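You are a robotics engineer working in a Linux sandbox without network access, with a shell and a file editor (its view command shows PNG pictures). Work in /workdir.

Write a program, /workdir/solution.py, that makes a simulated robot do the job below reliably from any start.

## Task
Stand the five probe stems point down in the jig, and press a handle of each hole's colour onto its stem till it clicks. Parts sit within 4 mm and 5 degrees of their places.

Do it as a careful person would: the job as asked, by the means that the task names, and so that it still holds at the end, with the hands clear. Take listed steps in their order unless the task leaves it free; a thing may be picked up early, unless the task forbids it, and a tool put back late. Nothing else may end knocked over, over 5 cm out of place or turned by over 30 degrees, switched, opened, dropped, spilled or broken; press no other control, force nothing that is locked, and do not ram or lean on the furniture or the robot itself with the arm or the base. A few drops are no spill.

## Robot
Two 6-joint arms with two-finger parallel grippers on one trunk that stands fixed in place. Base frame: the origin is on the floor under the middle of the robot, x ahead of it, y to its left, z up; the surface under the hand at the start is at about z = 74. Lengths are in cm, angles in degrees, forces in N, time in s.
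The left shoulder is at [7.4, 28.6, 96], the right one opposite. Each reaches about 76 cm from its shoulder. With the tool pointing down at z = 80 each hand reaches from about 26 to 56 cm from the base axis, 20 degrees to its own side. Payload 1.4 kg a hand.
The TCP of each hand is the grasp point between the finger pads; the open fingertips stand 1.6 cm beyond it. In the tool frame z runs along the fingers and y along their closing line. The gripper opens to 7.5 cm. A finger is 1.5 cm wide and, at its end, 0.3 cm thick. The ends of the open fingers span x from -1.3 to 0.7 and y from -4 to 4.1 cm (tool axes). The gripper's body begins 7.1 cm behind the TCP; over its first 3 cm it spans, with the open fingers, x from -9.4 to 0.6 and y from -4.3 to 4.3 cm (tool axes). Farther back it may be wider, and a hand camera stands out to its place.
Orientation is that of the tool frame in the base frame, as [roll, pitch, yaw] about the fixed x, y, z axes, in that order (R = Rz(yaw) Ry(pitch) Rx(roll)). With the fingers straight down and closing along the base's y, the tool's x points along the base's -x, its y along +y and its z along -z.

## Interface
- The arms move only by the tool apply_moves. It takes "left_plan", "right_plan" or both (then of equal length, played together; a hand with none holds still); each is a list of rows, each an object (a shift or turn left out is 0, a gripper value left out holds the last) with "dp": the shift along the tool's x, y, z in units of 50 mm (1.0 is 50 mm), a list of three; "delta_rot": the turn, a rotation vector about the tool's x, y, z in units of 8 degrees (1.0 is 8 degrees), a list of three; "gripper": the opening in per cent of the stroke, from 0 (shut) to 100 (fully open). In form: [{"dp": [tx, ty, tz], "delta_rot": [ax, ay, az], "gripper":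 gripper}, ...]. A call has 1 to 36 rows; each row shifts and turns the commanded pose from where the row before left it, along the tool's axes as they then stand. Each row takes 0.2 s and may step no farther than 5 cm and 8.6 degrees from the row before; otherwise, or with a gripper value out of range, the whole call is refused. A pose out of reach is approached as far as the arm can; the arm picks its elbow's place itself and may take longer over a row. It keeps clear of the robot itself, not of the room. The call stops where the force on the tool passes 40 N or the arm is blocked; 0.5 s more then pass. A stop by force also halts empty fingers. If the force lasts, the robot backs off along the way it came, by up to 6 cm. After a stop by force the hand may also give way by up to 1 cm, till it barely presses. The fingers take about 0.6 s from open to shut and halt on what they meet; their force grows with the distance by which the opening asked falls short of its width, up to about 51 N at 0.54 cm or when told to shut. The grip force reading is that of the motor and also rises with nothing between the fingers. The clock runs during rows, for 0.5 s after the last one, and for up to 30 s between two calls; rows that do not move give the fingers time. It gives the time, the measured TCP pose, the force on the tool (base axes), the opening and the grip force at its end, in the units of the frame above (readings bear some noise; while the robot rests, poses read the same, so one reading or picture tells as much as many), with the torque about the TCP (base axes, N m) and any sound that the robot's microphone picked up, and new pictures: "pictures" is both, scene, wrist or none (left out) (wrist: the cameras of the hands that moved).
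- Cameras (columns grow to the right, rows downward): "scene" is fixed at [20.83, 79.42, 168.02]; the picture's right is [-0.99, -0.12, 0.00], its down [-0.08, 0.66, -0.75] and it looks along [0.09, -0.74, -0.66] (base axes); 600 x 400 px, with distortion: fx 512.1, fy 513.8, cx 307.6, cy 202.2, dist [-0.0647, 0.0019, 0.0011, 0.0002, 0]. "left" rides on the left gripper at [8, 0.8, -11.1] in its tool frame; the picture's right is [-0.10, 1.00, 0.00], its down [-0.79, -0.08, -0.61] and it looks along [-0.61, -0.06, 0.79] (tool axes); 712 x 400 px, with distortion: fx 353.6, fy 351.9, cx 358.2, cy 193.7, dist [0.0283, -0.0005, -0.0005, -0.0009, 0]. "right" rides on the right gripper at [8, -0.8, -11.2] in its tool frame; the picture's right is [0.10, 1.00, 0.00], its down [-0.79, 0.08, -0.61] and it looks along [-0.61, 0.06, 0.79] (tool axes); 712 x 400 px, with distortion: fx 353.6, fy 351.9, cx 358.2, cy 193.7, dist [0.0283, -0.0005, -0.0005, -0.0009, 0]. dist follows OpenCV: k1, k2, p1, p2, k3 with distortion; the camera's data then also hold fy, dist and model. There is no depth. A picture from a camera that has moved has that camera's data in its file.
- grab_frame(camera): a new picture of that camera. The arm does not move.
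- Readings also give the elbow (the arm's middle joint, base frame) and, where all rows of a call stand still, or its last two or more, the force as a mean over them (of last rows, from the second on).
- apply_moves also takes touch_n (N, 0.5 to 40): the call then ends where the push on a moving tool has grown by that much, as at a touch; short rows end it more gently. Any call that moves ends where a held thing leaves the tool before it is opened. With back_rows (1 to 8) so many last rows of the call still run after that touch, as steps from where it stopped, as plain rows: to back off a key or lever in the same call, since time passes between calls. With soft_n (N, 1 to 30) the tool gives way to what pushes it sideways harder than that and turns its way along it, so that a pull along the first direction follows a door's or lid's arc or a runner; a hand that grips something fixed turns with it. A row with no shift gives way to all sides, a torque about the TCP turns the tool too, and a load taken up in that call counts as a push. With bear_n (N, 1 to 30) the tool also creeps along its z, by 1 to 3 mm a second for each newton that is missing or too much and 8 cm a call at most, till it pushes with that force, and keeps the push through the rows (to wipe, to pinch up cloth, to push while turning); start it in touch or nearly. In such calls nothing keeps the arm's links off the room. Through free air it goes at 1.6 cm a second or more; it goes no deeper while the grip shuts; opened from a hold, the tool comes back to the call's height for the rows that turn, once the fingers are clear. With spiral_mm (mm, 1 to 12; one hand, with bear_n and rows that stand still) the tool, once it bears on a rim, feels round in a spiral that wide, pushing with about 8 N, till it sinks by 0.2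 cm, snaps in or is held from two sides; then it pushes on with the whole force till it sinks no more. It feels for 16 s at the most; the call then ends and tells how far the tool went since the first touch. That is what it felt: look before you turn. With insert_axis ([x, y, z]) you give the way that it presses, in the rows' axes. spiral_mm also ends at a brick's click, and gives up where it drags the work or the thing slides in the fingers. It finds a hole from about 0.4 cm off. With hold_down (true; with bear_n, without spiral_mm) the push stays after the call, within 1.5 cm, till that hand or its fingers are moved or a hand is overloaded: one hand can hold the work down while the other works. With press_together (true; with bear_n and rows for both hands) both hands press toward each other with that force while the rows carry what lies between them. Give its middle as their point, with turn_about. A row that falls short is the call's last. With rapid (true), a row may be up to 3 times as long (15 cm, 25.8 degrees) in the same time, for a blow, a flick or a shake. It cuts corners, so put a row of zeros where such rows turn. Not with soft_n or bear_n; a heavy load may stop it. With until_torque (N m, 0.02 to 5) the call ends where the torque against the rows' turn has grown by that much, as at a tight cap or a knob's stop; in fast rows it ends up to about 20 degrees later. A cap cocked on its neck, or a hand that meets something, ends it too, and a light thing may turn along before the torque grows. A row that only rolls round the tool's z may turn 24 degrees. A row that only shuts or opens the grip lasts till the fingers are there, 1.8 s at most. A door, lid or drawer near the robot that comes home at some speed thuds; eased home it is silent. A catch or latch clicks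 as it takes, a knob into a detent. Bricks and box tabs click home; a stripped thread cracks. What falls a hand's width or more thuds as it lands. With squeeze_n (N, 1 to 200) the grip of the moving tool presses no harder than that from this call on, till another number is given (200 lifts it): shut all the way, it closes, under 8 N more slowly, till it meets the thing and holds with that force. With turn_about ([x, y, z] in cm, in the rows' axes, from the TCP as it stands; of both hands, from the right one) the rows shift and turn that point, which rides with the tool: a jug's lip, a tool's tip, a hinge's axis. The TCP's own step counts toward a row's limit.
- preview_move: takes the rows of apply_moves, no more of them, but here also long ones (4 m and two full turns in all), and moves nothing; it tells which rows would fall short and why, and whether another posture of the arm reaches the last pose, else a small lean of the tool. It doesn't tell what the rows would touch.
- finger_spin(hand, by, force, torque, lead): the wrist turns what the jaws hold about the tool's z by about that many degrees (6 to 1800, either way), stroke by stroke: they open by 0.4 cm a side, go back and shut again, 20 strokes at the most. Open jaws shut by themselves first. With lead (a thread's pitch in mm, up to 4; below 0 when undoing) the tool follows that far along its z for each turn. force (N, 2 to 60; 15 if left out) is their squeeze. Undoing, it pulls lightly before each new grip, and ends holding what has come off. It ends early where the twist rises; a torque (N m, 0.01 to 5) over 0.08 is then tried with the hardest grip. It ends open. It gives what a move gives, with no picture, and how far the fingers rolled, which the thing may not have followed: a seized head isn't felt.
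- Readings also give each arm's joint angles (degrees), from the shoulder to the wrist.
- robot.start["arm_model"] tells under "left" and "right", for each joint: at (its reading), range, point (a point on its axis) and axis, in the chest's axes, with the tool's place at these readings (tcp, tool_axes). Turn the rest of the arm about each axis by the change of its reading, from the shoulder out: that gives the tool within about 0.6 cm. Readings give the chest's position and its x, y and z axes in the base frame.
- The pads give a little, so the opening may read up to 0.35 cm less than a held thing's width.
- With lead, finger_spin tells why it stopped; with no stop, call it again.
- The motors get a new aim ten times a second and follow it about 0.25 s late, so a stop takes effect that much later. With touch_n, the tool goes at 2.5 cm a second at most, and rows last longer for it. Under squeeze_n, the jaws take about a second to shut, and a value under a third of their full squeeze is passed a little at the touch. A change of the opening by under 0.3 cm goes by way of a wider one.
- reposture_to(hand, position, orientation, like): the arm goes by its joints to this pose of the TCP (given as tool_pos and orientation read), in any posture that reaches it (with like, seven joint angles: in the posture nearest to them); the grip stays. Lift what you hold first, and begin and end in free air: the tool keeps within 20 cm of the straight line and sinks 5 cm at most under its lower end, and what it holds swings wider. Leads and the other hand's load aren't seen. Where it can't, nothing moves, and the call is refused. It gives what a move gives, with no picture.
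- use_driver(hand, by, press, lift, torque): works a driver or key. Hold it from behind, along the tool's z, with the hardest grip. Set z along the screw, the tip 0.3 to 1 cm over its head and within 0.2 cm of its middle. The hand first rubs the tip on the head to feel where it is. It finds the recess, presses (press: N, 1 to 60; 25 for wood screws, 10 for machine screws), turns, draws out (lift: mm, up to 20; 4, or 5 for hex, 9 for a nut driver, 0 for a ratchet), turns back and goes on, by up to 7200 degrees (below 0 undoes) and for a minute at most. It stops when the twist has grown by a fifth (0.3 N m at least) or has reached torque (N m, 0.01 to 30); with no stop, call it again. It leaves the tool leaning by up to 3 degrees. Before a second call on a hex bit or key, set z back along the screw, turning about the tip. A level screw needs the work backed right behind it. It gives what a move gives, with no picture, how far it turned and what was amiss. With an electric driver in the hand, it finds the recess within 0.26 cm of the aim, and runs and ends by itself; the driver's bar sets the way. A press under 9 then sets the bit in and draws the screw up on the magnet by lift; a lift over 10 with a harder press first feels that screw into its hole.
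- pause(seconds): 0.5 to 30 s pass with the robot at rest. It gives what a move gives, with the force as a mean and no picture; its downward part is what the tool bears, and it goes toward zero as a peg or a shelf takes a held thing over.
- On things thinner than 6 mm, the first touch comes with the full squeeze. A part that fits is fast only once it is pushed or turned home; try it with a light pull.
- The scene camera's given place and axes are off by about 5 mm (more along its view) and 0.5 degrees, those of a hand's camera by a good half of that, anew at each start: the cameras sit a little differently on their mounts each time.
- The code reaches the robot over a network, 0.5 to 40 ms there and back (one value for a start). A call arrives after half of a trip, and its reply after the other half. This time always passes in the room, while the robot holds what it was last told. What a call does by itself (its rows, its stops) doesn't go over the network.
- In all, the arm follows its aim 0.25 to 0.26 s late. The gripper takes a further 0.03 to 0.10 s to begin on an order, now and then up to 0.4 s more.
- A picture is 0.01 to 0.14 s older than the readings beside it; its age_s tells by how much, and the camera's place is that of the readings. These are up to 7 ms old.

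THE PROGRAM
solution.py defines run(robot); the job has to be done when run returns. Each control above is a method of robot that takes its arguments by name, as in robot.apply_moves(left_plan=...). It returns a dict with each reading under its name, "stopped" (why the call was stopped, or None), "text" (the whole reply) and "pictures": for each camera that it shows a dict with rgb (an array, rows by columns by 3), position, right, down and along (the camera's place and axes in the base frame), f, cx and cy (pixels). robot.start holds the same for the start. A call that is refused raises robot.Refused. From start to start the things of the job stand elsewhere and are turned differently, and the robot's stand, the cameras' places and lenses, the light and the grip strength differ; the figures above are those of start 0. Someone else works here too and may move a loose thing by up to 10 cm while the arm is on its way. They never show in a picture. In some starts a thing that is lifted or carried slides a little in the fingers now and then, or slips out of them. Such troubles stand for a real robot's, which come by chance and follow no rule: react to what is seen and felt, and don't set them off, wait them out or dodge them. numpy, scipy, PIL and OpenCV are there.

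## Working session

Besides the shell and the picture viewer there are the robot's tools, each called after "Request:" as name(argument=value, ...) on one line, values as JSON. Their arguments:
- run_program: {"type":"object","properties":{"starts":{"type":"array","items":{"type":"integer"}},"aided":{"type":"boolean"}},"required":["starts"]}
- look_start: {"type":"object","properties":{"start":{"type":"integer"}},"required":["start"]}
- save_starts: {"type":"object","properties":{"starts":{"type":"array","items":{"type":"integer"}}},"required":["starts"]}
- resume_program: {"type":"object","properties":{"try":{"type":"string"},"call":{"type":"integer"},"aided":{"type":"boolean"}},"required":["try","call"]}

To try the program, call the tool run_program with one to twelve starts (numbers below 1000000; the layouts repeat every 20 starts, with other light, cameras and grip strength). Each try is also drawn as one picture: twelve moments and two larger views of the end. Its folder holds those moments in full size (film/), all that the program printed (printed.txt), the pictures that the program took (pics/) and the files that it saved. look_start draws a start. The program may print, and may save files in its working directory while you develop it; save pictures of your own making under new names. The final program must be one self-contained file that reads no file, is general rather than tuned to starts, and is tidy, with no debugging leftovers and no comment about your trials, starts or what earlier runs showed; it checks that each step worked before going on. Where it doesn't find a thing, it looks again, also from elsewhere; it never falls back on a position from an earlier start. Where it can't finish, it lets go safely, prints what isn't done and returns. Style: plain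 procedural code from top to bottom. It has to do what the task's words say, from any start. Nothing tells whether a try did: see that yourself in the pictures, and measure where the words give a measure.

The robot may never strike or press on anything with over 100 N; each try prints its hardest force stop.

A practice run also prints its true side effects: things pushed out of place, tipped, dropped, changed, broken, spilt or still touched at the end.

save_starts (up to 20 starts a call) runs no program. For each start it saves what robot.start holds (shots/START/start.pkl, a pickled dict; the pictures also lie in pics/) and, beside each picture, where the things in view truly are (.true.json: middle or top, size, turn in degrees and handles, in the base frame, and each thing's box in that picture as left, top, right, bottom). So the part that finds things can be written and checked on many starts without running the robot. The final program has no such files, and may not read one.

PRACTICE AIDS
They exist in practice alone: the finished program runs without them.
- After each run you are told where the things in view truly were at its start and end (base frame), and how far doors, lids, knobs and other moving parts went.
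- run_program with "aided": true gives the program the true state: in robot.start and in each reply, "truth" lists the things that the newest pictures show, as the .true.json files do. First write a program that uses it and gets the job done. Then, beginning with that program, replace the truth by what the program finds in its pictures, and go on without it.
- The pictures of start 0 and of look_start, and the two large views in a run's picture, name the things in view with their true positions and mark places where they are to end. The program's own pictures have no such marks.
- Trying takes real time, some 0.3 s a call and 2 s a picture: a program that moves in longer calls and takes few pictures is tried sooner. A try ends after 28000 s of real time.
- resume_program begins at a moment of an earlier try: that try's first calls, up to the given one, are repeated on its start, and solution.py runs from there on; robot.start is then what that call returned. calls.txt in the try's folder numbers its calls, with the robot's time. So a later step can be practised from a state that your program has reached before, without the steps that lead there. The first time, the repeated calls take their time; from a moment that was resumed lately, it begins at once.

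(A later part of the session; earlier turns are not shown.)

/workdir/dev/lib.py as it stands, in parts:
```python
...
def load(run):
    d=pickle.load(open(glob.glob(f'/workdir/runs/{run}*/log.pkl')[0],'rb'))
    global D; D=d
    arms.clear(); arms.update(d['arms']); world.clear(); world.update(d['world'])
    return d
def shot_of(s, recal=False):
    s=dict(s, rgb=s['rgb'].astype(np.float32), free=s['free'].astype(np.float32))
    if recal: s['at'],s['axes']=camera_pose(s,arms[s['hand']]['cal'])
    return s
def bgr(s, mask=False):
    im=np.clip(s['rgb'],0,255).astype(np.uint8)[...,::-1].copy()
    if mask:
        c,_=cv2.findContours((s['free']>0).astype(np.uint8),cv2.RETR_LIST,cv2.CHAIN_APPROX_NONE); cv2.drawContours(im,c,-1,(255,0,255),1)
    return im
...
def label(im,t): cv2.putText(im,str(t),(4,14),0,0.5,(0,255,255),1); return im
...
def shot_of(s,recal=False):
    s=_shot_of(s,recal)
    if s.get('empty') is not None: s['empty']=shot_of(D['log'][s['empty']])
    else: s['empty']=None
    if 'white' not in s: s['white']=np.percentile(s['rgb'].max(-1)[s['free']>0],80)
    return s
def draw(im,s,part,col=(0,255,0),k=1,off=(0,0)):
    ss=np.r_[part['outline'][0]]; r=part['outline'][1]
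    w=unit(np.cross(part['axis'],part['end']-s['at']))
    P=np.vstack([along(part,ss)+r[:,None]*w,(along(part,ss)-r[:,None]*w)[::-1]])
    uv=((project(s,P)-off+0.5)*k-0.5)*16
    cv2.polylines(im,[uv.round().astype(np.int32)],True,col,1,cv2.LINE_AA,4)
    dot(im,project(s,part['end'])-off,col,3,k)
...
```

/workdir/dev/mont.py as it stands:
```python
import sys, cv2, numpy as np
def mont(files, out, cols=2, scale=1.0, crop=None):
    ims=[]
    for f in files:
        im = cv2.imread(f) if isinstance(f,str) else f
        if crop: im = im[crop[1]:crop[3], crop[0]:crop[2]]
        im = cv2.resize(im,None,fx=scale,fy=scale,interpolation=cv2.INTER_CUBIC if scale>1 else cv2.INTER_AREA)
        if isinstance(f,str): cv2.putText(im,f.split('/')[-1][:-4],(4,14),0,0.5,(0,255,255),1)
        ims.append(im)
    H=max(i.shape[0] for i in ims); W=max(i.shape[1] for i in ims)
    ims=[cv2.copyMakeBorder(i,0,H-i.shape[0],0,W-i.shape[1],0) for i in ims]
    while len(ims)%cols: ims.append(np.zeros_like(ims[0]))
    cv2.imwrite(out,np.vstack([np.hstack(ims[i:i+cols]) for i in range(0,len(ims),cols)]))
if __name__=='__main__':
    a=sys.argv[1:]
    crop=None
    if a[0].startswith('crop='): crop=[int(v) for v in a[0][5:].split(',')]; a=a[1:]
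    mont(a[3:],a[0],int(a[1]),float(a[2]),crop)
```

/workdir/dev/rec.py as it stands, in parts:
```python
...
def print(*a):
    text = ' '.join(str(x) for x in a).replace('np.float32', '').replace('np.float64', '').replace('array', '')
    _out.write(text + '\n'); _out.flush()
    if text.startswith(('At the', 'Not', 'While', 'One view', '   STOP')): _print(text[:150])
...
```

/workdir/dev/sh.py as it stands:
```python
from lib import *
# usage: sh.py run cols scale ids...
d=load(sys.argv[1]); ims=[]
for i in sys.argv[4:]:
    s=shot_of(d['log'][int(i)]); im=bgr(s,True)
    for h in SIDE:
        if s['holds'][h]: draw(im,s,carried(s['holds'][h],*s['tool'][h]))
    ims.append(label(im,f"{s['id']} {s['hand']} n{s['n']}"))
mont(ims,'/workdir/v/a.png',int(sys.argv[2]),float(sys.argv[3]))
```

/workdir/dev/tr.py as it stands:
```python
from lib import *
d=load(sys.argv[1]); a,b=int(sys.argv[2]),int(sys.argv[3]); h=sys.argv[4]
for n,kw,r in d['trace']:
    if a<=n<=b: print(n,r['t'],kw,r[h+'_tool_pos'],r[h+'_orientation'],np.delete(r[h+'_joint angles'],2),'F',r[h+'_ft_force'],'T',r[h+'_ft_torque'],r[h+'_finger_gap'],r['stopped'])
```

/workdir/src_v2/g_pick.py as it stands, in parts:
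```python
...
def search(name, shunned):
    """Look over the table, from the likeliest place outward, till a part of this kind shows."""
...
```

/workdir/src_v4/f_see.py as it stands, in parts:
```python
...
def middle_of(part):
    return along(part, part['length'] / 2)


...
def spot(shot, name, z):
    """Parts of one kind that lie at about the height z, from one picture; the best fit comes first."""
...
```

Request:
run_program(starts=[2,3,5,9,13,15], aided=true)

```text
start 2: the program ran to its end; ended at 2749 s after 1404 calls; force stops 3, the hardest at 57 N; side effects: none; picture: runs/029_start2/film.png
truly, at the start (base frame, cm): probe stem middle [28.9, -20.0, 76.6], turned 92.0 degrees; probe stem middle [32.5, -20.1, 76.6], turned 92.0 degrees; probe stem middle [36.1, -20.2, 76.6], turned 92.0 degrees; probe stem middle [39.7, -19.7, 76.6], turned 92.0 degrees; probe stem middle [43.3, -19.8, 76.6], turned 92.0 degrees; red handle middle [40.9, -2.1, 75.7], turned 80.0 degrees; yellow handle middle [33.7, -1.6, 75.7], turned 80.0 degrees; green handle middle [44.5, -2.4, 75.7], turned 80.0 degrees; blue handle middle [30.1, -1.4, 75.7], turned 80.0 degrees; black handle middle [37.3, -1.9, 75.7], turned 80.0 degrees; stem rest middle [36.1, -20.0, 75.4], turned -88.0 degrees; yellow hose plug middle [34.5, 23.9, 74.7], turned 90.0 degrees; red hose plug middle [30.2, 19.9, 74.7], turned 90.0 degrees; green hose plug middle [43.1, 23.9, 74.7], turned 90.0 degrees; blue hose plug middle [38.8, 19.9, 74.7], turned 90.0 degrees; handle board middle [37.3, -1.9, 74.5], turned -94.0 degrees
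truly, at the end (base frame, cm): probe stem middle [52.9, -0.2, 84.9], turned -166.0 degrees; probe stem middle [53.1, -14.6, 84.9], turned -157.0 degrees; probe stem middle [58.0, -7.2, 74.2], turned 179.0 degrees; probe stem middle [52.9, -9.9, 84.9], turned -161.0 degrees; probe stem middle [53.0, -5.2, 84.9], turned -170.0 degrees; red handle middle [41.3, -2.4, 75.7], turned 81.0 degrees; yellow handle middle [52.7, -0.2, 95.7], turned -176.0 degrees; green handle middle [53.0, -5.4, 95.7], turned -144.0 degrees; blue handle middle [52.7, -9.9, 95.7], turned -174.0 degrees; black handle middle [53.3, -14.5, 95.7], turned 172.0 degrees; red hose plug middle [30.2, 19.9, 74.7], turned 90.0 degrees; yellow hose plug middle [34.5, 23.9, 74.7], turned 90.0 degrees; stem rest middle [36.2, -20.0, 75.4], turned -88.0 degrees; blue hose plug middle [38.8, 19.9, 74.7], turned 90.0 degrees; green hose plug middle [43.1, 23.9, 74.7], turned 90.0 degrees; handle board middle [37.8, -2.0, 74.5], turned -93.0 degrees
At the blue hole: the part slipped out of the right hand.
At the green hole: the part slipped out of the right hand.
   STOP 216 stopped in row 5 (right hand): the force on the tool passed its limit at 50 N (the readings are from after the stop); the commanded pose i
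   STOP 218 stopped in row 4 (right hand): the force on the tool passed its limit at 57 N (the readings are from after the stop); the commanded pose i
   STOP 220 stopped in row 5 (right hand): the force on the tool passed its limit at 48 N (the readings are from after the stop); the commanded pose i
While clearing the right arm: the right arm does not get where it is sent.
At the red hole: no hand reaches the stem as it lies.
At the red hole: no hand reaches the stem as it lies.
At the red hole: no hand reaches the stem as it lies.
At the red hole: no hand reaches the stem as it lies.
At the red hole: no hand reaches the stem as it lies.
At the red hole: no hand reaches the stem as it lies.
At the black hole: the part slipped out of the right hand.
At the red hole: no hand reaches the stem as it lies.
At the red hole: no hand reaches the stem as it lies.
At the red hole: no hand reaches the stem as it lies.
At the red hole: no hand reaches the stem as it lies.
At the red hole: no hand reaches the stem as it lies.
At the red hole: no hand reaches the stem as it lies.
Not done: the red hole lacks its stem and handle.

start 3: the program ran to its end; ended at 848 s after 530 calls; force stops 0; side effects: none; picture: runs/029_start3/film.png
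truly, at the start (base frame, cm): probe stem middle [30.2, -19.1, 76.6], turned 99.0 degrees; probe stem middle [33.8, -18.7, 76.6], turned 99.0 degrees; probe stem middle [37.4, -18.3, 76.6], turned 99.0 degrees; probe stem middle [40.9, -17.4, 76.6], turned 99.0 degrees; probe stem middle [44.5, -17.0, 76.6], turned 99.0 degrees; red handle middle [40.3, 3.6, 75.7], turned 91.0 degrees; yellow handle middle [33.1, 2.6, 75.7], turned 91.0 degrees; green handle middle [43.8, 4.1, 75.7], turned 91.0 degrees; blue handle middle [29.6, 2.1, 75.7], turned 91.0 degrees; black handle middle [36.7, 3.1, 75.7], turned 91.0 degrees; stem rest middle [37.4, -18.1, 75.4], turned -81.0 degrees; red hose plug middle [30.2, 14.9, 74.7], turned 90.0 degrees; handle board middle [36.7, 3.1, 74.5], turned -82.0 degrees; blue hose plug middle [38.8, 14.9, 74.7], turned 90.0 degrees; yellow hose plug middle [34.5, 18.9, 74.7], turned 90.0 degrees; green hose plug middle [43.1, 18.9, 74.7], turned 90.0 degrees
truly, at the end (base frame, cm): probe stem middle [53.1, -19.6, 84.9], turned -159.0 degrees; probe stem middle [52.9, -14.9, 84.9], turned -166.0 degrees; probe stem middle [52.9, -10.0, 84.9], turned -165.0 degrees; probe stem middle [52.9, -5.3, 84.9], turned -164.0 degrees; probe stem middle [52.9, -0.5, 84.9], turned -161.0 degrees; red handle middle [52.7, -0.6, 95.7], turned -151.0 degrees; yellow handle middle [52.8, -5.5, 95.7], turned 180.0 degrees; green handle middle [52.7, -10.0, 95.7], turned -147.0 degrees; blue handle middle [52.8, -15.1, 95.7], turned -126.0 degrees; black handle middle [53.3, -19.6, 95.7], turned -146.0 degrees; yellow hose plug middle [34.5, 18.9, 74.7], turned 90.0 degrees; red hose plug middle [30.2, 14.9, 74.7], turned 90.0 degrees; stem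 rest middle [37.2, -18.2, 75.4], turned -81.0 degrees; blue hose plug middle [38.8, 14.9, 74.7], turned 90.0 degrees; green hose plug middle [43.1, 18.9, 74.7], turned 90.0 degrees; handle board middle [37.4, 3.3, 74.5], turned -80.0 degrees
At the blue hole: the part slipped out of the right hand.

start 5: the program ran to its end; ended at 2590 s after 1264 calls; force stops 0; side effects: none; picture: runs/029_start5/film.png
truly, at the start (base frame, cm): probe stem middle [25.8, -10.9, 76.6], turned 86.0 degrees; probe stem middle [29.4, -11.3, 76.6], turned 86.0 degrees; probe stem middle [33.0, -11.7, 76.6], turned 86.0 degrees; probe stem middle [36.6, -11.6, 76.6], turned 86.0 degrees; probe stem middle [40.2, -12.0, 76.6], turned 86.0 degrees; red handle middle [36.8, 7.8, 75.7], turned 78.0 degrees; yellow handle middle [29.6, 8.6, 75.7], turned 78.0 degrees; green handle middle [40.4, 7.5, 75.7], turned 78.0 degrees; blue handle middle [26.0, 9.0, 75.7], turned 78.0 degrees; black handle middle [33.2, 8.2, 75.7], turned 78.0 degrees; handle board middle [33.2, 8.2, 74.5], turned -96.0 degrees; blue hose plug middle [33.8, 24.9, 74.7], turned 90.0 degrees; stem rest middle [33.0, -11.5, 75.4], turned -94.0 degrees; yellow hose plug middle [29.5, 28.9, 74.7], turned 90.0 degrees; green hose plug middle [38.1, 28.9, 74.7], turned 90.0 degrees
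truly, at the end (base frame, cm): probe stem middle [55.2, -4.0, 77.5], turned -48.0 degrees; probe stem middle [47.9, -9.6, 84.9], turned -158.0 degrees; probe stem middle [48.1, -4.9, 84.9], turned -158.0 degrees; probe stem middle [48.0, 0.1, 84.9], turned -168.0 degrees; probe stem middle [47.9, 4.7, 84.9], turned -153.0 degrees; red handle middle [37.5, 7.9, 75.7], turned 163.0 degrees; yellow handle middle [47.7, 4.6, 95.7], turned -175.0 degrees; green handle middle [47.9, 0.2, 95.7], turned -143.0 degrees; blue handle middle [48.2, -5.1, 95.7], turned -22.0 degrees; black handle middle [47.7, -9.5, 95.7], turned -156.0 degrees; red hose plug middle [25.2, 24.9, 74.7], turned 90.0 degrees; yellow hose plug middle [29.5, 28.9, 74.7], turned 90.0 degrees; blue hose plug middle [33.8, 24.9, 74.7], turned 90.0 degrees; green hose plug middle [38.1, 28.9, 74.7], turned 90.0 degrees; stem rest middle [32.4, -11.5, 75.4], turned -94.0 degrees; handle board middle [34.1, 8.2, 74.5], turned -95.0 degrees
At the blue hole: the part slipped out of the right hand.
At the red hole: no hand reaches the stem as it lies.
At the red hole: no hand reaches the stem as it lies.
At the red hole: no hand reaches the stem as it lies.
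At the red hole: no hand reaches the stem as it lies.
At the red hole: no hand reaches the stem as it lies.
At the red hole: no hand reaches the stem as it lies.
At the blue hole: the part slipped out of the right hand.
At the red hole: no hand reaches the stem as it lies.
At the red hole: no hand reaches the stem as it lies.
At the red hole: no hand reaches the stem as it lies.
At the red hole: no hand reaches the stem as it lies.
At the red hole: no hand reaches the stem as it lies.
At the red hole: no hand reaches the stem as it lies.
Not done: the red hole lacks its stem and handle.

start 9: the program ran to its end; ended at 859 s after 535 calls; force stops 0; side effects: none; picture: runs/029_start9/film.png
truly, at the start (base frame, cm): probe stem middle [30.8, -15.2, 76.6], turned 95.0 degrees; probe stem middle [34.4, -15.1, 76.6], turned 95.0 degrees; probe stem middle [38.0, -15.0, 76.6], turned 95.0 degrees; probe stem middle [41.6, -14.3, 76.6], turned 95.0 degrees; probe stem middle [45.2, -14.2, 76.6], turned 95.0 degrees; red handle middle [42.0, 5.8, 75.7], turned 65.0 degrees; yellow handle middle [35.2, 8.2, 75.7], turned 65.0 degrees; green handle middle [45.4, 4.6, 75.7], turned 65.0 degrees; blue handle middle [31.8, 9.3, 75.7], turned 65.0 degrees; black handle middle [38.6, 7.0, 75.7], turned 65.0 degrees; handle board middle [38.6, 7.0, 74.5], turned -109.0 degrees; stem rest middle [38.0, -14.8, 75.4], turned -85.0 degrees; red hose plug middle [30.2, 19.9, 74.7], turned 90.0 degrees; blue hose plug middle [38.8, 19.9, 74.7], turned 90.0 degrees; yellow hose plug middle [34.5, 23.9, 74.7], turned 90.0 degrees; green hose plug middle [43.1, 23.9, 74.7], turned 90.0 degrees
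truly, at the end (base frame, cm): probe stem middle [53.1, -14.7, 84.9], turned -157.0 degrees; probe stem middle [52.9, -9.9, 84.9], turned -176.0 degrees; probe stem middle [53.1, -5.0, 84.9], turned -169.0 degrees; probe stem middle [52.9, 4.7, 84.9], turned -164.0 degrees; probe stem middle [52.9, -0.2, 84.9], turned -162.0 degrees; red handle middle [52.7, 4.7, 95.7], turned 163.0 degrees; yellow handle middle [52.7, -0.1, 95.7], turned 0.0 degrees; green handle middle [53.3, -5.1, 95.7], turned 159.0 degrees; blue handle middle [52.9, -10.1, 95.7], turned 178.0 degrees; black handle middle [53.1, -14.7, 95.7], turned -148.0 degrees; red hose plug middle [30.2, 19.9, 74.7], turned 90.0 degrees; yellow hose plug middle [34.5, 23.9, 74.7], turned 90.0 degrees; blue hose plug middle [38.8, 19.9, 74.7], turned 90.0 degrees; green hose plug middle [43.1, 23.9, 74.7], turned 90.0 degrees; stem rest middle [38.0, -14.9, 75.4], turned -85.0 degrees; handle board middle [39.5, 6.4, 74.5], turned -104.0 degrees
   STOP 371 stopped in row 10 (left hand): the held thing left the tool; the commanded pose is now the measured one
At the black hole: the part slipped out of the left hand.
At the yellow hole: the part slipped out of the left hand.

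start 13: the program ran to its end; ended at 910 s after 563 calls; force stops 0; side effects: none; picture: runs/029_start13/film.png
truly, at the start (base frame, cm): probe stem middle [31.1, -11.6, 76.6], turned 86.0 degrees; probe stem middle [34.6, -12.1, 76.6], turned 86.0 degrees; probe stem middle [38.2, -12.6, 76.6], turned 86.0 degrees; probe stem middle [41.8, -12.5, 76.6], turned 86.0 degrees; probe stem middle [45.4, -12.9, 76.6], turned 86.0 degrees; red handle middle [40.7, 10.7, 75.7], turned 70.0 degrees; yellow handle middle [33.7, 12.4, 75.7], turned 70.0 degrees; green handle middle [44.2, 9.9, 75.7], turned 70.0 degrees; blue handle middle [30.2, 13.3, 75.7], turned 70.0 degrees; black handle middle [37.2, 11.6, 75.7], turned 70.0 degrees; handle board middle [37.2, 11.6, 74.5], turned -104.0 degrees; red hose plug middle [30.2, 24.9, 74.7], turned 90.0 degrees; blue hose plug middle [38.8, 24.9, 74.7], turned 90.0 degrees; yellow hose plug middle [34.5, 28.9, 74.7], turned 90.0 degrees; stem rest middle [38.2, -12.4, 75.4], turned -94.0 degrees; green hose plug middle [43.1, 28.9, 74.7], turned 90.0 degrees
truly, at the end (base frame, cm): probe stem middle [52.9, -4.7, 84.9], turned -167.0 degrees; probe stem middle [53.0, -9.7, 84.9], turned -160.0 degrees; probe stem middle [52.9, 0.1, 84.9], turned -170.0 degrees; probe stem middle [53.0, 9.5, 84.9], turned -162.0 degrees; probe stem middle [52.9, 4.9, 84.9], turned -155.0 degrees; red handle middle [53.0, 9.4, 95.7], turned 158.0 degrees; yellow handle middle [52.8, 5.0, 95.7], turned 179.0 degrees; green handle middle [52.8, 0.2, 95.7], turned 73.0 degrees; blue handle middle [52.8, -4.6, 95.7], turned 178.0 degrees; black handle middle [53.0, -9.9, 95.7], turned 115.0 degrees; yellow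 hose plug middle [34.5, 28.9, 74.7], turned 90.0 degrees; green hose plug middle [43.1, 28.9, 74.7], turned 90.0 degrees; stem rest middle [38.0, -12.4, 75.4], turned -95.0 degrees; handle board middle [37.8, 11.2, 74.5], turned -101.0 degrees
At the green hole: the part slipped out of the left hand.
At the black hole: the part slipped out of the left hand.

start 15: the program ran to its end; ended at 2183 s after 1133 calls; force stops 0; side effects: none; picture: runs/029_start15/film.png
truly, at the start (base frame, cm): probe stem middle [24.7, -18.3, 76.6], turned 89.0 degrees; probe stem middle [28.3, -18.5, 76.6], turned 89.0 degrees; probe stem middle [31.9, -18.8, 76.6], turned 89.0 degrees; probe stem middle [35.5, -18.5, 76.6], turned 89.0 degrees; probe stem middle [39.1, -18.8, 76.6], turned 89.0 degrees; red handle middle [36.3, 9.3, 75.7], turned 116.0 degrees; yellow handle middle [30.3, 5.4, 75.7], turned 116.0 degrees; green handle middle [39.4, 11.2, 75.7], turned 116.0 degrees; blue handle middle [27.2, 3.5, 75.7], turned 116.0 degrees; black handle middle [33.3, 7.3, 75.7], turned 116.0 degrees; stem rest middle [31.9, -18.6, 75.4], turned -91.0 degrees; yellow hose plug middle [29.5, 23.9, 74.7], turned 90.0 degrees; green hose plug middle [38.1, 23.9, 74.7], turned 90.0 degrees; red hose plug middle [25.2, 19.9, 74.7], turned 90.0 degrees; blue hose plug middle [33.8, 19.9, 74.7], turned 90.0 degrees; handle board middle [33.3, 7.3, 74.5], turned -58.0 degrees
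truly, at the end (base frame, cm): probe stem middle [47.9, -14.6, 84.9], turned -158.0 degrees; probe stem middle [47.9, -9.9, 84.9], turned -166.0 degrees; probe stem middle [48.1, -5.1, 84.9], turned -164.0 degrees; probe stem middle [47.9, -0.2, 84.9], turned -165.0 degrees; probe stem middle [42.8, -11.1, 74.6], turned -13.0 degrees; red handle middle [36.8, 9.4, 75.7], turned 118.0 degrees; yellow handle middle [47.7, -0.2, 95.7], turned 176.0 degrees; green handle middle [48.1, -5.2, 95.7], turned -148.0 degrees; blue handle middle [47.7, -10.0, 95.7], turned 178.0 degrees; black handle middle [47.7, -14.6, 95.7], turned -159.0 degrees; yellow hose plug middle [29.5, 23.9, 74.7], turned 90.0 degrees; red hose plug middle [25.2, 19.9, 74.7], turned 90.0 degrees; stem rest middle [31.8, -18.6, 75.4], turned -91.0 degrees; blue hose plug middle [33.8, 19.9, 74.7], turned 90.0 degrees; green hose plug middle [38.1, 23.9, 74.7], turned 90.0 degrees; handle board middle [33.7, 7.5, 74.5], turned -56.0 degrees
At the red hole: the part slipped out of the right hand.
At the red hole: no hand reaches the stem as it lies.
At the red hole: no hand reaches the stem as it lies.
At the red hole: no hand reaches the stem as it lies.
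At the red hole: no hand reaches the stem as it lies.
At the red hole: no hand reaches the stem as it lies.
At the red hole: no hand reaches the stem as it lies.
At the red hole: no hand reaches the stem as it lies.
At the red hole: no hand reaches the stem as it lies.
At the red hole: no hand reaches the stem as it lies.
At the red hole: no hand reaches the stem as it lies.
At the red hole: no hand reaches the stem as it lies.
Not done: the red hole lacks its stem and handle.
```

```bash
cd /workdir && grep -B8 -A8 "STOP 371" runs/029_start9/log.txt | cut -c1-200; grep -h INJECT runs/029_*/log.txt; echo; grep -E "^==|grip|shut|lifted" runs/025_start9/log.txt | tail -24 | cut -c1-150;  cd dev; python3 tr.py 029_start9 366 373 left | cut -c1-200
```

```text
== black black n 358 t 573.9
   grip ((4.079320836302565), ('left', 10, (0.0))) 121 room 5.1
   examine 95 left [37.9   7.06 75.65] [ 0.3   0.95 -0.02] [['f0.65 s0.97 e0.47', 'f0.68 s1.00 e0.46'], ['f0.47 s0.95 e0.48', 'f0.50 s1.00 e0.40']]
      truth {'centre': [38.6, 7.0, 75.7], 'yaw': 65.0, 'tilt': 90}
   grip ((3.7733271516416083), ('left', 10, (0.0))) 121 room 5.2
   low 96 [ 0.   -0.02 -0.  ] ['f0.65 s1.00 e0.48']
   down 369 [ 0.08 -0.17 -0.27] [1.1 0.  4.1]
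   shut 1.61 [ 0.1  -0.11 -0.24]
   STOP 371 stopped in row 10 (left hand): the held thing left the tool; the commanded pose is now the measured one
At the black hole: the part slipped out of the left hand.
== black black n 374 t 601.4
   survey 97 left [37.93  6.71] black [(([37.96,  7.25]), 'f0.60 s1.00 e0.51'), (([49.86,  8.54]), 'f0.36 s1.00 e0.07')]
   survey 97 left [37.93  6.71] blue [(([31.01,  9.36]), 'f0.87 s1.00 e0.73')]
   survey 97 left [37.93  6.71] yellow [(([34.42,  8.23]), 'f0.71 s1.00 e0.84'), (([51.38, -1.11]), 'f0.41 s0.64 e-0.02')]
   grip ((11.206724727291743), ('left', 20, (-6.0))) 120 room 2.5
   examine 99 left [38.22  7.31 75.5 ] [ 0.26  0.96 -0.05] [['f0.63 s0.85 e0.45', 'f0.72 s1.00 e0.54'], ['f0.48 s0.83 e0.29', 'f0.52 s1.00 e0.48']]
      truth {'centre': [38.9, 7.1, 75.7], 'yaw': -16.0, 'tilt': 90}
   INJECT drop green [ 47.32   5.08 100.18] [0.26 0.13 0.96] n 279
   INJECT drop black [46.95 -3.04 99.63] [0.2  0.04 0.98] n 396
   INJECT drop stem [ 41.09 -10.18  85.71] [0.2  0.9  0.39] n 249
   INJECT drop stem [ 50.64 -10.15  93.27] [0.02 0.   1.  ] n 118
   INJECT drop stem [51.2  -4.93 93.34] [-0.01 -0.01  1.  ] n 192
   INJECT drop black [42.18 -5.65 89.44] [0.37 0.79 0.49] n 758
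   INJECT drop blue [38.12  0.07 87.66] [0.15 0.92 0.36] n 471
   INJECT drop stem [41.04 -6.31 95.25] [0.03 0.02 1.  ] n 123
   INJECT drop blue [39.97  1.52 97.61] [0.13 0.35 0.93] n 804
   INJECT drop stem [51.63  0.04 93.36] [0.02 0.01 1.  ] n 199
   INJECT drop yellow [ 45.02   1.37 100.97] [0.12 0.02 0.99] n 434

   grip ((15.959898234781154), ('left', 20, (0.0))) 44 room 1.2
   grip ((21.020019900336926), ('left', 20, (0.0))) 42 room 0.9
   shut 1.63 [ 0.11 -0.02 -0.2 ]
   lifted 110 [2.78 0.08 1.59] [-0.94 -0.   -0.35] ['f0.53 s0.37 e0.33']
== red red n 577 t 919.0
   grip ((4.447805217965003), ('left', 10, (0.0))) 55 room 2.9
   grip ((3.97565279401058), ('left', 10, (0.0))) 56 room 3.0
   shut 1.63 [ 0.02 -0.01 -0.19]
   lifted 122 [3.03 0.09 1.07] [-0.98 -0.03 -0.18] ['f0.54 s0.39 e0.32']
== black black n 620 t 977.7
   grip ((3.867928246685067), ('left', 10, (0.0))) 64 room 3.1
   grip ((3.5711366075117543), ('left', 10, (0.0))) 62 room 3.2
   shut 1.61 [ 0.12 -0.1  -0.22]
   lifted 134 [2.79 0.08 1.1 ] [-0.98  0.   -0.18] ['f0.58 s0.35 e0.55']
== yellow yellow n 663 t 1038.0
   grip ((8.226747400921461), ('left', 20, (0.0))) 69 room 4.6
   grip ((8.226747400921461), ('left', 20, (0.0))) 69 room 4.6
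   shut 1.63 [ 0.21 -0.21 -0.32]
   lifted 146 [2.6  0.07 1.71] [-0.94  0.01 -0.35] ['f0.62 s0.36 e0.58']
== blue blue n 705 t 1095.1
   grip ((8.229755051899332), ('left', 20, (0.0))) 73 room 7.8
   grip ((8.229755051899332), ('left', 20, (0.0))) 70 room 7.3
   shut 1.63 [ 0.17 -0.29 -0.38]
   lifted 158 [2.63 0.03 1.76] [-0.94  0.03 -0.34] ['f0.59 s0.36 e0.59']
367 589.9 {} [38.42, 6.02, 78.27] [-176.9, -9.6, -109.1] [ 26.6  36.6 106.2  32.8  80.9  98.1] F [-0.8, -0.4, 2.6] T [0.07, 0.0, 0.02] 2.83 None
368 590.8 {} [38.38, 6.02, 77.18] [-177.3, -9.6, -109.3] [ 26.6  38.4 106.2  31.4  80.9  97.8] F [-2.5, -0.5, 3.2] T [0.06, 0.07, 0.07] 2.83 None
369 591.8 {} [38.56, 5.93, 76.7] [-176.8, -9.7, -109.4] [ 26.6  39.1 106.3  30.2  80.8  97.8] F [1.1, 0.0, 4.1] T [0.11, 0.02, 0.07] 2.83 None
370 593.1 {} [38.5, 5.92, 76.68] [-176.9, -10.0, -109.3] [ 26.5  39.1 106.4  30.   80.5  97.8] F [0.5, -1.1, 4.4] T [0.19, 0.06, 0.04] 1.61 None
371 595.6 {} [38.38, 6.06, 83.72] [-177.0, -9.8, -109.3] [ 26.5  30.1 102.3  43.3  80.7  97.7] F [0.4, -0.3, 2.0] T [0.01, 0.07, 0.03] 0.0 stopped in row 10 (left hand): the held thing left the tool; 
372 596.8 {} [38.47, 6.01, 83.73] [-176.8, -9.8, -109.4] [ 26.5  30.1 102.4  43.1  80.7  97.7] F [0.6, 0.3, 2.7] T [0.01, 0.0, 0.0] 0.0 None
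373 597.9 {} [38.47, 6.01, 83.72] [-176.8, -9.8, -109.4] [ 26.5  30.1 102.4  43.1  80.7  97.7] F [0.2, -0.7, 1.6] T [0.01, 0.06, -0.01] 0.0 None
```

```bash
cd /workdir && grep -A16 "n 192" runs/029_start2/log.txt | cut -c1-220; cd dev; python3 tr.py 029_start2 190 222 right | cut -c1-180; python3 - <<'E'
from lib import *
ims=[]
for r in ('029_start2','029_start5','029_start15'):
    im=cv2.imread(f'/workdir/runs/{r}/film.png'); ims.append(im[600:1000,:640])
mont(ims,'/workdir/v/a.png',2,1)
E
```

```text
   INJECT drop stem [51.2  -4.93 93.34] [-0.01 -0.01  1.  ] n 192
   measure 55 [ 0.  0. -0.] [ 0. -0.  0.] []
   measure 55 [ 0.83  0.   -0.35] [ 2.64 -0.   -6.26] ['f0.26 s0.20 e0.00']
   measure 56 [1.57 0.   0.59] [-1.35  0.    2.94] ['f0.37 s0.39 e-0.01']
   measure 56 [1.41 0.   0.52] [-1.38  0.    3.01] ['f0.34 s0.42 e-0.09']
   measure 57 [0.46 0.   0.18] [-0.02 -0.    0.05] ['f0.27 s0.37 e0.00']
   measure 57 [0.46 0.   0.18] [-0.02 -0.    0.05] ['f0.27 s0.37 e0.00']
   measure 58 [0.23 0.   0.15] [-0.01 -0.    0.02] ['f0.39 s0.38 e0.00']
   measure 58 [0.23 0.   0.15] [-0.01 -0.    0.02] ['f0.39 s0.38 e0.00']
      push 208 deep -0.80 force 0.0 off [-0.    0.05] tilt [-0.07  0.06] lead [ 0.16  1.16  0.86 -1.52 -0.48 -0.  ] F [ 0.4 -0.4  3.9]
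      push 209 deep -0.10 force 0.0 off [-0.03  0.04] tilt [-0.08  0.05] lead [ 0.15  1.05  0.68 -1.16 -0.43  0.12] F [0.2 0.3 3.7]
      push 210 deep 0.49 force 0.0 off [0.   0.06] tilt [-0.26 -0.07] lead [ 0.05  1.1   0.36 -0.61 -0.47  0.24] F [1.1 0.8 4.1]
      push 211 deep 0.83 force 0.0 off [-0.02  0.1 ] tilt [-0.25 -0.13] lead [ 0.16  1.51  0.35 -0.65 -0.28  0.37] F [-0.4  0.9  5. ]
      push 212 deep 1.31 force 0.0 off [-0.02  0.08] tilt [-0.15 -0.04] lead [ 0.04  1.71  0.24 -0.61  0.28  0.37] F [-0.9  0.2  5.5]
      push 213 deep 1.77 force 0.0 off [-0.01  0.07] tilt [-0.06  0.01] lead [-0.03  1.88  0.58 -0.89  0.29  0.42] F [-0.6 -0.3  5.2]
      push 214 deep 1.93 force 0.0 off [0.14 0.14] tilt [-0.53 -0.3 ] lead [-0.04  2.38  0.51 -0.69  0.33  0.52] F [-2.1 -0.7  6.9]
At the green hole: the part slipped out of the right hand.
190 353.6 {} [50.81, -4.65, 95.13] [172.3, 73.7, -173.7] [ 35.2  17.7 122.5 -33.  110.    8.3] F [-5.3, -3.2, 0.8] T [-0.01, 0.08, -0.1] 0.26 None
191 355.0 {} [51.61, -4.52, 95.0] [170.7, 75.3, -175.0] [ 34.6  19.5 122.2 -36.3 109.4   7.6] F [-5.1, -3.4, 0.7] T [0.0, 0.12, -0.06] 0.26 None
192 355.7 {} [51.71, -4.46, 95.1] [169.4, 75.8, -176.2] [ 34.6  19.7 122.2 -37.1 109.4   7.7] F [-1.8, -1.0, 2.8] T [-0.03, 0.1, -0.02] 0.26 None
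193 358.1 {} [51.75, -4.49, 95.13] [170.5, 76.0, -175.1] [ 34.6  19.7 122.2 -37.3 109.4   7.3] F [-1.7, -2.0, 2.9] T [-0.06, 0.19, 0.0] 0.13 None
194 359.4 {} [51.71, -4.54, 95.0] [170.2, 76.2, -175.5] [ 34.6  19.9 122.7 -38.1 109.4   7.3] F [-1.8, 0.2, 5.2] T [-0.09, 0.38, 0.01] 0.13 None
196 366.8 {} [53.62, -4.1, 93.76] [173.4, 69.1, -172.3] [ 33.   23.8 112.9 -24.9 107.    9.1] F [-6.1, -2.2, 0.2] T [0.04, -0.2, -0.05] 0.13 None
197 367.9 {} [53.63, -3.78, 93.5] [174.1, 68.6, -171.4] [ 33.3  24.3 112.1 -24.1 107.1   9.2] F [-6.0, -3.7, 0.9] T [0.09, -0.19, 0.04] 0.13 None
198 369.1 {} [53.57, -3.74, 93.24] [173.6, 68.8, -172.0] [ 33.4  24.6 112.6 -25.  107.2   9.3] F [0.3, -0.4, 4.8] T [-0.07, 0.13, 0.09] 0.13 None
200 376.1 {} [52.96, -4.02, 95.28] [172.9, 71.4, -172.7] [ 33.8  21.2 114.8 -26.5 108.    8.6] F [5.9, 3.4, -0.9] T [0.06, -0.01, 0.07] 0.13 None
201 377.1 {} [52.87, -3.95, 95.22] [173.5, 71.7, -171.9] [ 33.9  21.1 115.3 -27.2 108.1   8.3] F [6.7, 3.5, -0.2] T [0.05, 0.1, 0.02] 0.13 None
202 378.4 {} [52.84, -3.95, 95.0] [173.7, 71.8, -172.0] [ 34.   21.3 115.6 -27.8 108.4   8.3] F [0.3, -0.4, 2.6] T [0.03, 0.09, 0.06] 0.13 None
204 384.5 {} [52.8, -3.9, 95.67] [173.6, 71.8, -171.9] [ 34.1  20.5 115.  -26.4 108.2   8.3] F [1.7, -0.5, -4.8] T [0.16, -0.25, -0.06] 0.13 None
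205 385.4 {} [52.82, -3.9, 95.7] [173.7, 71.7, -171.8] [ 34.1  20.5 114.9 -26.2 108.2   8.3] F [1.5, -0.7, -5.3] T [0.15, -0.22, -0.07] 0.13 None
206 386.8 {} [52.8, -3.92, 95.52] [173.6, 71.6, -171.9] [ 34.   20.7 115.  -26.5 108.2   8.3] F [0.6, 0.8, 2.4] T [-0.06, 0.06, -0.08] 0.13 None
208 392.5 {} [52.79, -3.9, 94.97] [173.3, 71.8, -172.2] [ 34.1  21.4 115.8 -28.1 108.2   8.4] F [0.4, -0.4, 3.9] T [-0.07, 0.11, -0.02] 0.13 None
209 393.6 {} [52.8, -3.95, 94.26] [173.3, 71.8, -172.2] [ 34.   22.2 116.5 -29.7 108.2   8.3] F [0.2, 0.3, 3.7] T [-0.07, 0.08, -0.03] 0.13 None
210 394.8 {} [52.78, -3.95, 93.67] [173.1, 72.0, -172.4] [ 34.   22.9 117.2 -31.3 108.2   8.3] F [1.1, 0.8, 4.1] T [-0.06, 0.1, -0.07] 0.13 None
211 395.9 {} [52.85, -4.06, 93.33] [173.0, 72.0, -172.5] [ 33.9  23.4 117.4 -32.  108.1   8.3] F [-0.4, 0.9, 5.0] T [-0.11, 0.14, -0.07] 0.13 None
212 397.1 {} [52.87, -4.07, 92.85] [173.1, 71.9, -172.6] [ 33.9  24.1 117.7 -32.8 108.3   8.4] F [-0.9, 0.2, 5.5] T [-0.16, 0.31, 0.06] 0.13 None
213 398.2 {} [52.91, -4.07, 92.38] [173.2, 71.8, -172.6] [ 33.9  24.8 117.8 -33.6 108.3   8.4] F [-0.6, -0.3, 5.2] T [-0.18, 0.35, 0.05] 0.13 None
214 399.3 {} [52.97, -4.11, 92.24] [172.5, 72.3, -173.3] [ 33.8  25.2 118.3 -34.9 108.3   8.4] F [-2.1, -0.7, 6.9] T [-0.23, 0.51, 0.07] 0.13 None
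215 400.3 {} [52.97, -4.12, 92.19] [172.5, 72.2, -173.4] [ 33.8  25.2 118.3 -34.9 108.4   8.5] F [-3.4, -2.1, 7.5] T [-0.18, 0.33, 0.07] 0.1 None
216 402.5 {} [52.4, -4.0, 92.47] [170.3, 71.5, -175.0] [ 34.   23.9 118.8 -33.5 107.8   9.3] F [7.5, 1.9, -4.0] T [-0.18, 0.14, 0.0] 0.13 stopped in row 5 (right hand): the force o
217 403.7 {} [52.45, -4.0, 92.49] [170.3, 71.6, -175.1] [ 34.   23.9 118.8 -33.6 107.9   9.3] F [6.9, 2.8, -1.7] T [-0.17, 0.17, 0.05] 0.13 None
218 405.4 {} [52.45, -4.14, 92.55] [171.2, 69.7, -170.1] [ 32.2  23.  118.1 -30.6 102.1   7.8] F [7.9, 2.3, -3.8] T [-0.28, 0.19, 0.05] 0.13 stopped in row 4 (right hand): the forc
219 406.5 {} [52.5, -4.13, 92.56] [170.9, 69.8, -170.5] [ 32.3  23.1 118.1 -30.7 102.4   7.9] F [6.7, 2.3, -3.0] T [-0.28, 0.15, 0.09] 0.13 None
220 408.6 {} [52.46, -4.21, 92.6] [170.9, 68.1, -168.3] [ 31.3  22.6 117.1 -27.9  99.1   7.3] F [8.1, 4.1, -4.6] T [-0.33, 0.15, -0.01] 0.13 stopped in row 5 (right hand): the forc
221 409.8 {} [52.51, -4.18, 92.61] [171.0, 68.3, -168.3] [ 31.3  22.7 117.1 -28.1  99.3   7.2] F [7.0, 1.9, -4.1] T [-0.28, 0.14, 0.04] 0.13 None
222 410.7 {} [52.54, -4.17, 92.61] [171.1, 68.3, -168.3] [ 31.4  22.7 117.1 -28.2  99.4   7.2] F [7.5, 3.1, -2.1] T [-0.33, 0.12, 0.01] 0.13 None
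```

View /workdir/v/a.png

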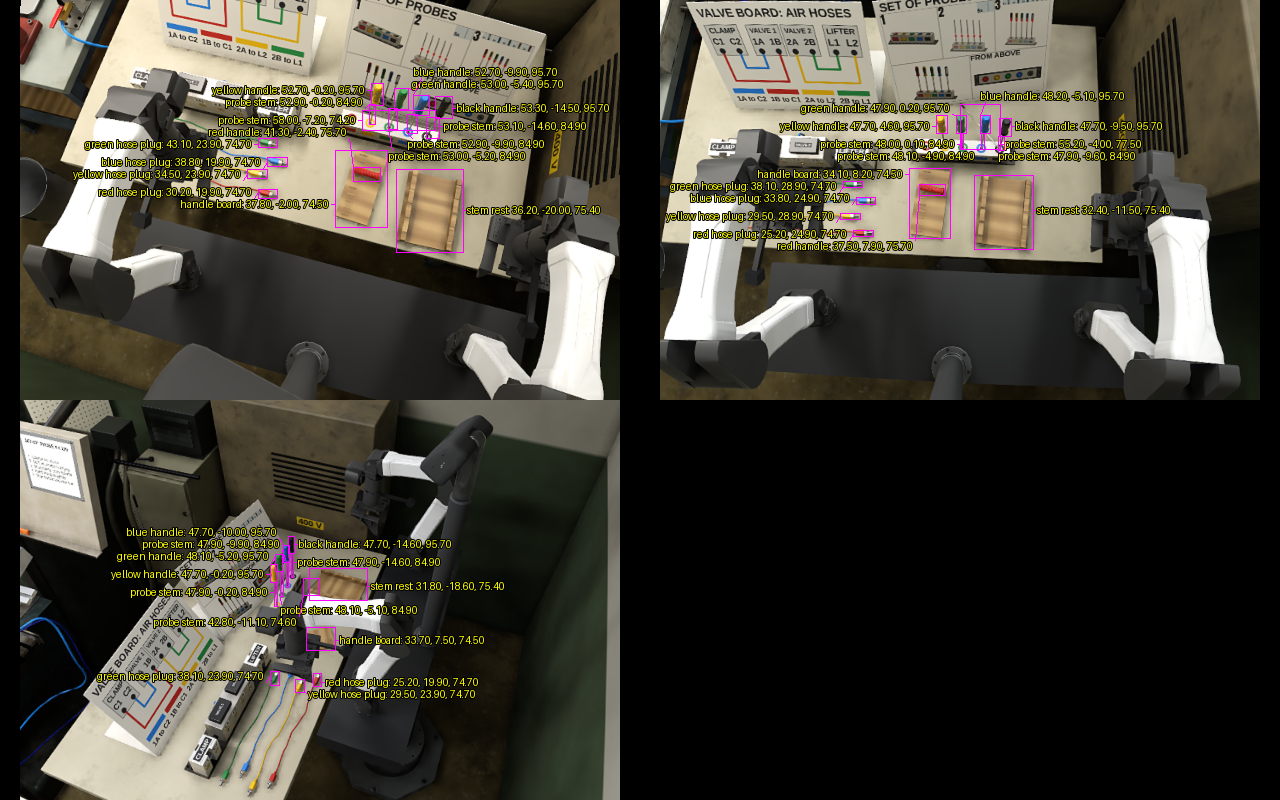

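```bash
cd /workdir && grep -A22 "INJECT" runs/029_start15/log.txt | cut -c1-220; grep -h "measure" runs/02[78]_*/log.txt | python3 -c "
import sys,re,numpy as np
v=np.array([[float(x) for x in m.groups()] for l in sys.stdin for m in [re.search(r'f([\d.-]+) s([\d.-]+) e([\d.-]+)',l)] if m])
for nm,k in (('stem',v[:,1]>0.5),('handle',v[:,1]<=0.5)): print(nm,k.sum(),np.percentile(v[k],[0,1,5,25,50],axis=0).T)
"
```

```text
   INJECT drop stem [ 41.09 -10.18  85.71] [0.2  0.9  0.39] n 249
At the red hole: the part slipped out of the right hand.
== stem red n 251 t 433.1
   watch left 3530 sight 0 [  0.  38.  20. -75.] seen 1.00 [ 25.08   2.21 135.62  -8.05  93.86  87.27]
   shows 69 stem red f0.22 s0.74 e0.05 off -2.10
   watch right 3011 sight 30 [ 30.  38.  20. -75.] seen 1.00 [ 60.35  33.62  89.39  20.92 129.45 -48.79]
   shows 70 stem red f0.06 s0.79 e0.13 off -0.51
   watch left 3808 sight -55 [-55.  38.  20. -75.] seen 1.00 [ 8.   35.35 84.49 36.48 45.95 25.93]
   shows 71 stem red f0.06 s0.83 e0.16 off 0.19
   survey 72 right [ 41.16 -10.54] stem [(([33.54,  1.92]), 'f0.45 s0.87 e0.02'), (([41.86, -9.79]), 'f0.34 s0.62 e0.07'), (([44.48, -7.95]), 'f0.45 s0.47 e0.00')]
   survey 73 right [ 32.4 -12. ] stem [(([36.91,  4.43]), 'f0.44 s0.81 e0.02'), (([ 40.96, -12.92]), 'f0.45 s0.50 e0.00'), (([37.49,  6.46]), 'f0.14 s0.90 e0.22')]
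   survey 74 right [42.4  0. ] stem [(([40.79, 27.46]), 'f0.43 s1.00 e0.18'), (([44.31, -1.1 ]), 'f0.40 s0.90 e0.18'), (([32.43, 28.07]), 'f0.19 s0.79 e0.08')]
   survey 75 right [ 52.4 -12. ] stem [(([44.69, -1.9 ]), 'f0.33 s1.00 e0.13'), (([42.06, -9.79]), 'f0.29 s1.00 e0.03')]
   unreachable [40.79 27.46 76.6 ] [ 0.01 -1.    0.  ]
   survey 76 right [ 42.4 -24. ] stem [(([44.28, -2.98]), 'f0.36 s0.95 e0.09'), (([ 42.25, -10.66]), 'f0.23 s0.94 e0.07')]
   survey 77 right [32.4  0. ] stem [(([ 27.67, -13.41]), 'f0.48 s0.46 e0.00'), (([31.94, 28.65]), 'f0.37 s0.42 e0.00'), (([42.95, -3.65]), 'f0.24 s0.45 e0.00')]
   survey 78 right [ 32.4 -24. ] stem [(([33.19,  1.41]), 'f0.42 s1.00 e0.07'), (([32.82,  3.28]), 'f0.10 s1.00 e0.09')]
   survey 79 right [ 52.4 -24. ] stem [(([44.67, -9.07]), 'f0.35 s1.00 e0.15'), (([ 42.48, -10.65]), 'f0.25 s1.00 e0.10')]
   survey 80 right [ 22.4 -12. ] stem [(([19.53, -0.05]), 'f0.63 s1.00 e0.09')]
   survey 81 right [22.4  0. ] stem [(([19.5 ,  8.65]), 'f0.58 s1.00 e0.07')]
   survey 82 left [42.4 12. ] stem [(([55.66,  7.17]), 'f0.60 s0.83 e0.05'), (([41.09, 28.4 ]), 'f0.46 s0.87 e0.19'), (([ 40.73, -14.12]), 'f0.37 s0.81 e0.03'), (([44.49, -6.05]), 'f0.32 s0.83 e0.12'), (([36.9 , 31.24]),
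   unreachable [41.09 28.4  76.6 ] [ 0.01 -1.    0.  ]
   survey 83 right [ 22.4 -24. ] stem [(([19.48, -8.48]), 'f0.65 s1.00 e0.11')]
stem 127 [[0.49   0.51   0.523  0.61   0.68  ]
 [0.51   0.5126 0.708  0.77   0.79  ]
 [0.11   0.1226 0.16   0.21   0.22  ]]
handle 119 [[0.4    0.43   0.45   0.61   0.69  ]
 [0.21   0.22   0.24   0.305  0.38  ]
 [0.3    0.4718 0.49   0.655  0.73  ]]
```

```bash
cd /workdir/dev && python3 sh.py 029_start15 2 1 72 75 76 79
```

```text
(no output)
```

View /workdir/v/a.png

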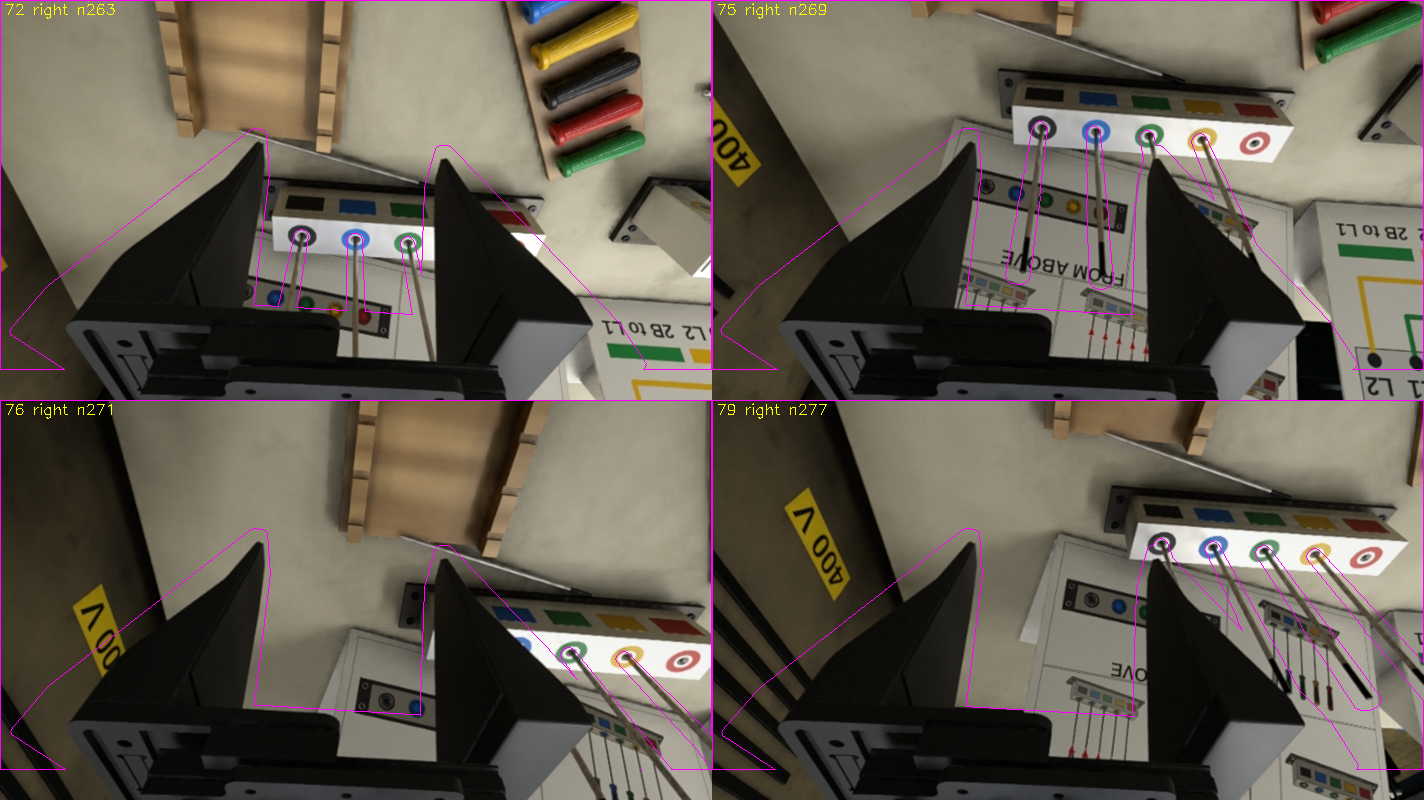

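```bash
cd /workdir/dev && cat > t25.py <<'E'
from lib import *
import time
d=load(sys.argv[1]); ims=[]
for i in sys.argv[3:]:
    s=shot_of(d['log'][int(i)]); im=bgr(s)
    t=time.time(); f=spot(s,'stem',float(sys.argv[2]))
    print(i,'%.1fs'%(time.time()-t),[(middle_of(m['part'])[:2],'f%.2f s%.2f e%.2f'%(m['fit'],m['share'],m['end_fit'])) for m in f[:6]])
    for m in f[:6]: draw(im,s,m['part'],(0,255,0) if m['fit']>0.3 else (0,0,255))
    ims.append(label(im,i))
mont(ims,'/workdir/v/a.png',2,0.9)
E
python3 t25.py 029_start15 74.3 72 73 74 75 76 79 | sed 's/array//g'; grep -A14 "INJECT drop stem" ../runs/029_start5/log.txt | cut -c1-200
```

```text
72 2.2s [(([34.72,  3.52]), 'f0.46 s0.91 e0.04'), (([46.01, -8.37]), 'f0.40 s0.75 e-0.01'), (([ 42.91, -10.36]), 'f0.36 s0.65 e0.08'), (([34.54,  4.98]), 'f0.15 s0.91 e0.04')]
73 1.5s [(([36.84,  5.14]), 'f0.45 s0.86 e0.02'), (([ 42.43, -12.25]), 'f0.44 s0.54 e-0.00'), (([37.46,  7.27]), 'f0.14 s0.95 e-0.01')]
74 0.6s [(([42.3 , 29.82]), 'f0.43 s1.00 e0.00')]
75 1.0s [(([45.89, -8.11]), 'f0.38 s1.00 e-0.02'), (([ 41.79, -15.09]), 'f0.32 s0.90 e0.03')]
76 1.1s [(([45.65, -0.29]), 'f0.36 s0.99 e0.10'), (([43.75, -7.73]), 'f0.26 s0.92 e0.06')]
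79 1.0s [(([45.73, -0.57]), 'f0.35 s1.00 e0.08'), (([ 43.25, -10.24]), 'f0.25 s1.00 e0.02')]
   INJECT drop stem [41.04 -6.31 95.25] [0.03 0.02 1.  ] n 123
   SOUND 124 heard: thud
At the blue hole: the part slipped out of the right hand.
== stem blue n 126 t 227.2
   watch right 3302 sight 0 [  0.  38.  20. -75.] seen 1.00 [ 56.11  39.97  75.46  45.68 138.01 -17.53]
   shows 41 stem blue f0.12 s0.73 e-0.04 off -2.24
   watch left 4092 sight -30 [-30.  38.  20.  75.] seen 1.00 [ 61.96  31.66  91.95  16.57 129.57 -43.88]
   shows 42 stem blue f0.11 s0.77 e0.15 off -1.88
   watch right 3149 sight 55 [ 55.  38.  20. -75.] seen 1.00 [ 43.32   1.3  136.05 -10.24  96.64 -81.58]
   shows 43 stem blue f0.10 s0.88 e0.27 off 2.12
   grip ((12.339477237852533), ('right', 20, (-6.0))) 45 room 8.5
   examine 45 right [ 31.31 -11.88  76.5 ] [ 0.06  1.   -0.01] [['f0.65 s0.34 e0.00', 'f0.55 s0.93 e0.36'], ['f0.65 s0.35 e0.00', 'f0.57 s0.59 e0.01']]
      truth {'centre': [32.8, -11.7, 76.6], 'yaw': 7.0, 'tilt': 90}
   grip ((12.339477237852533), ('right', 20, (-6.0))) 45 room 8.6
   low 46 [0.01 0.02 0.  ] ['f0.58 s0.49 e0.20']
```

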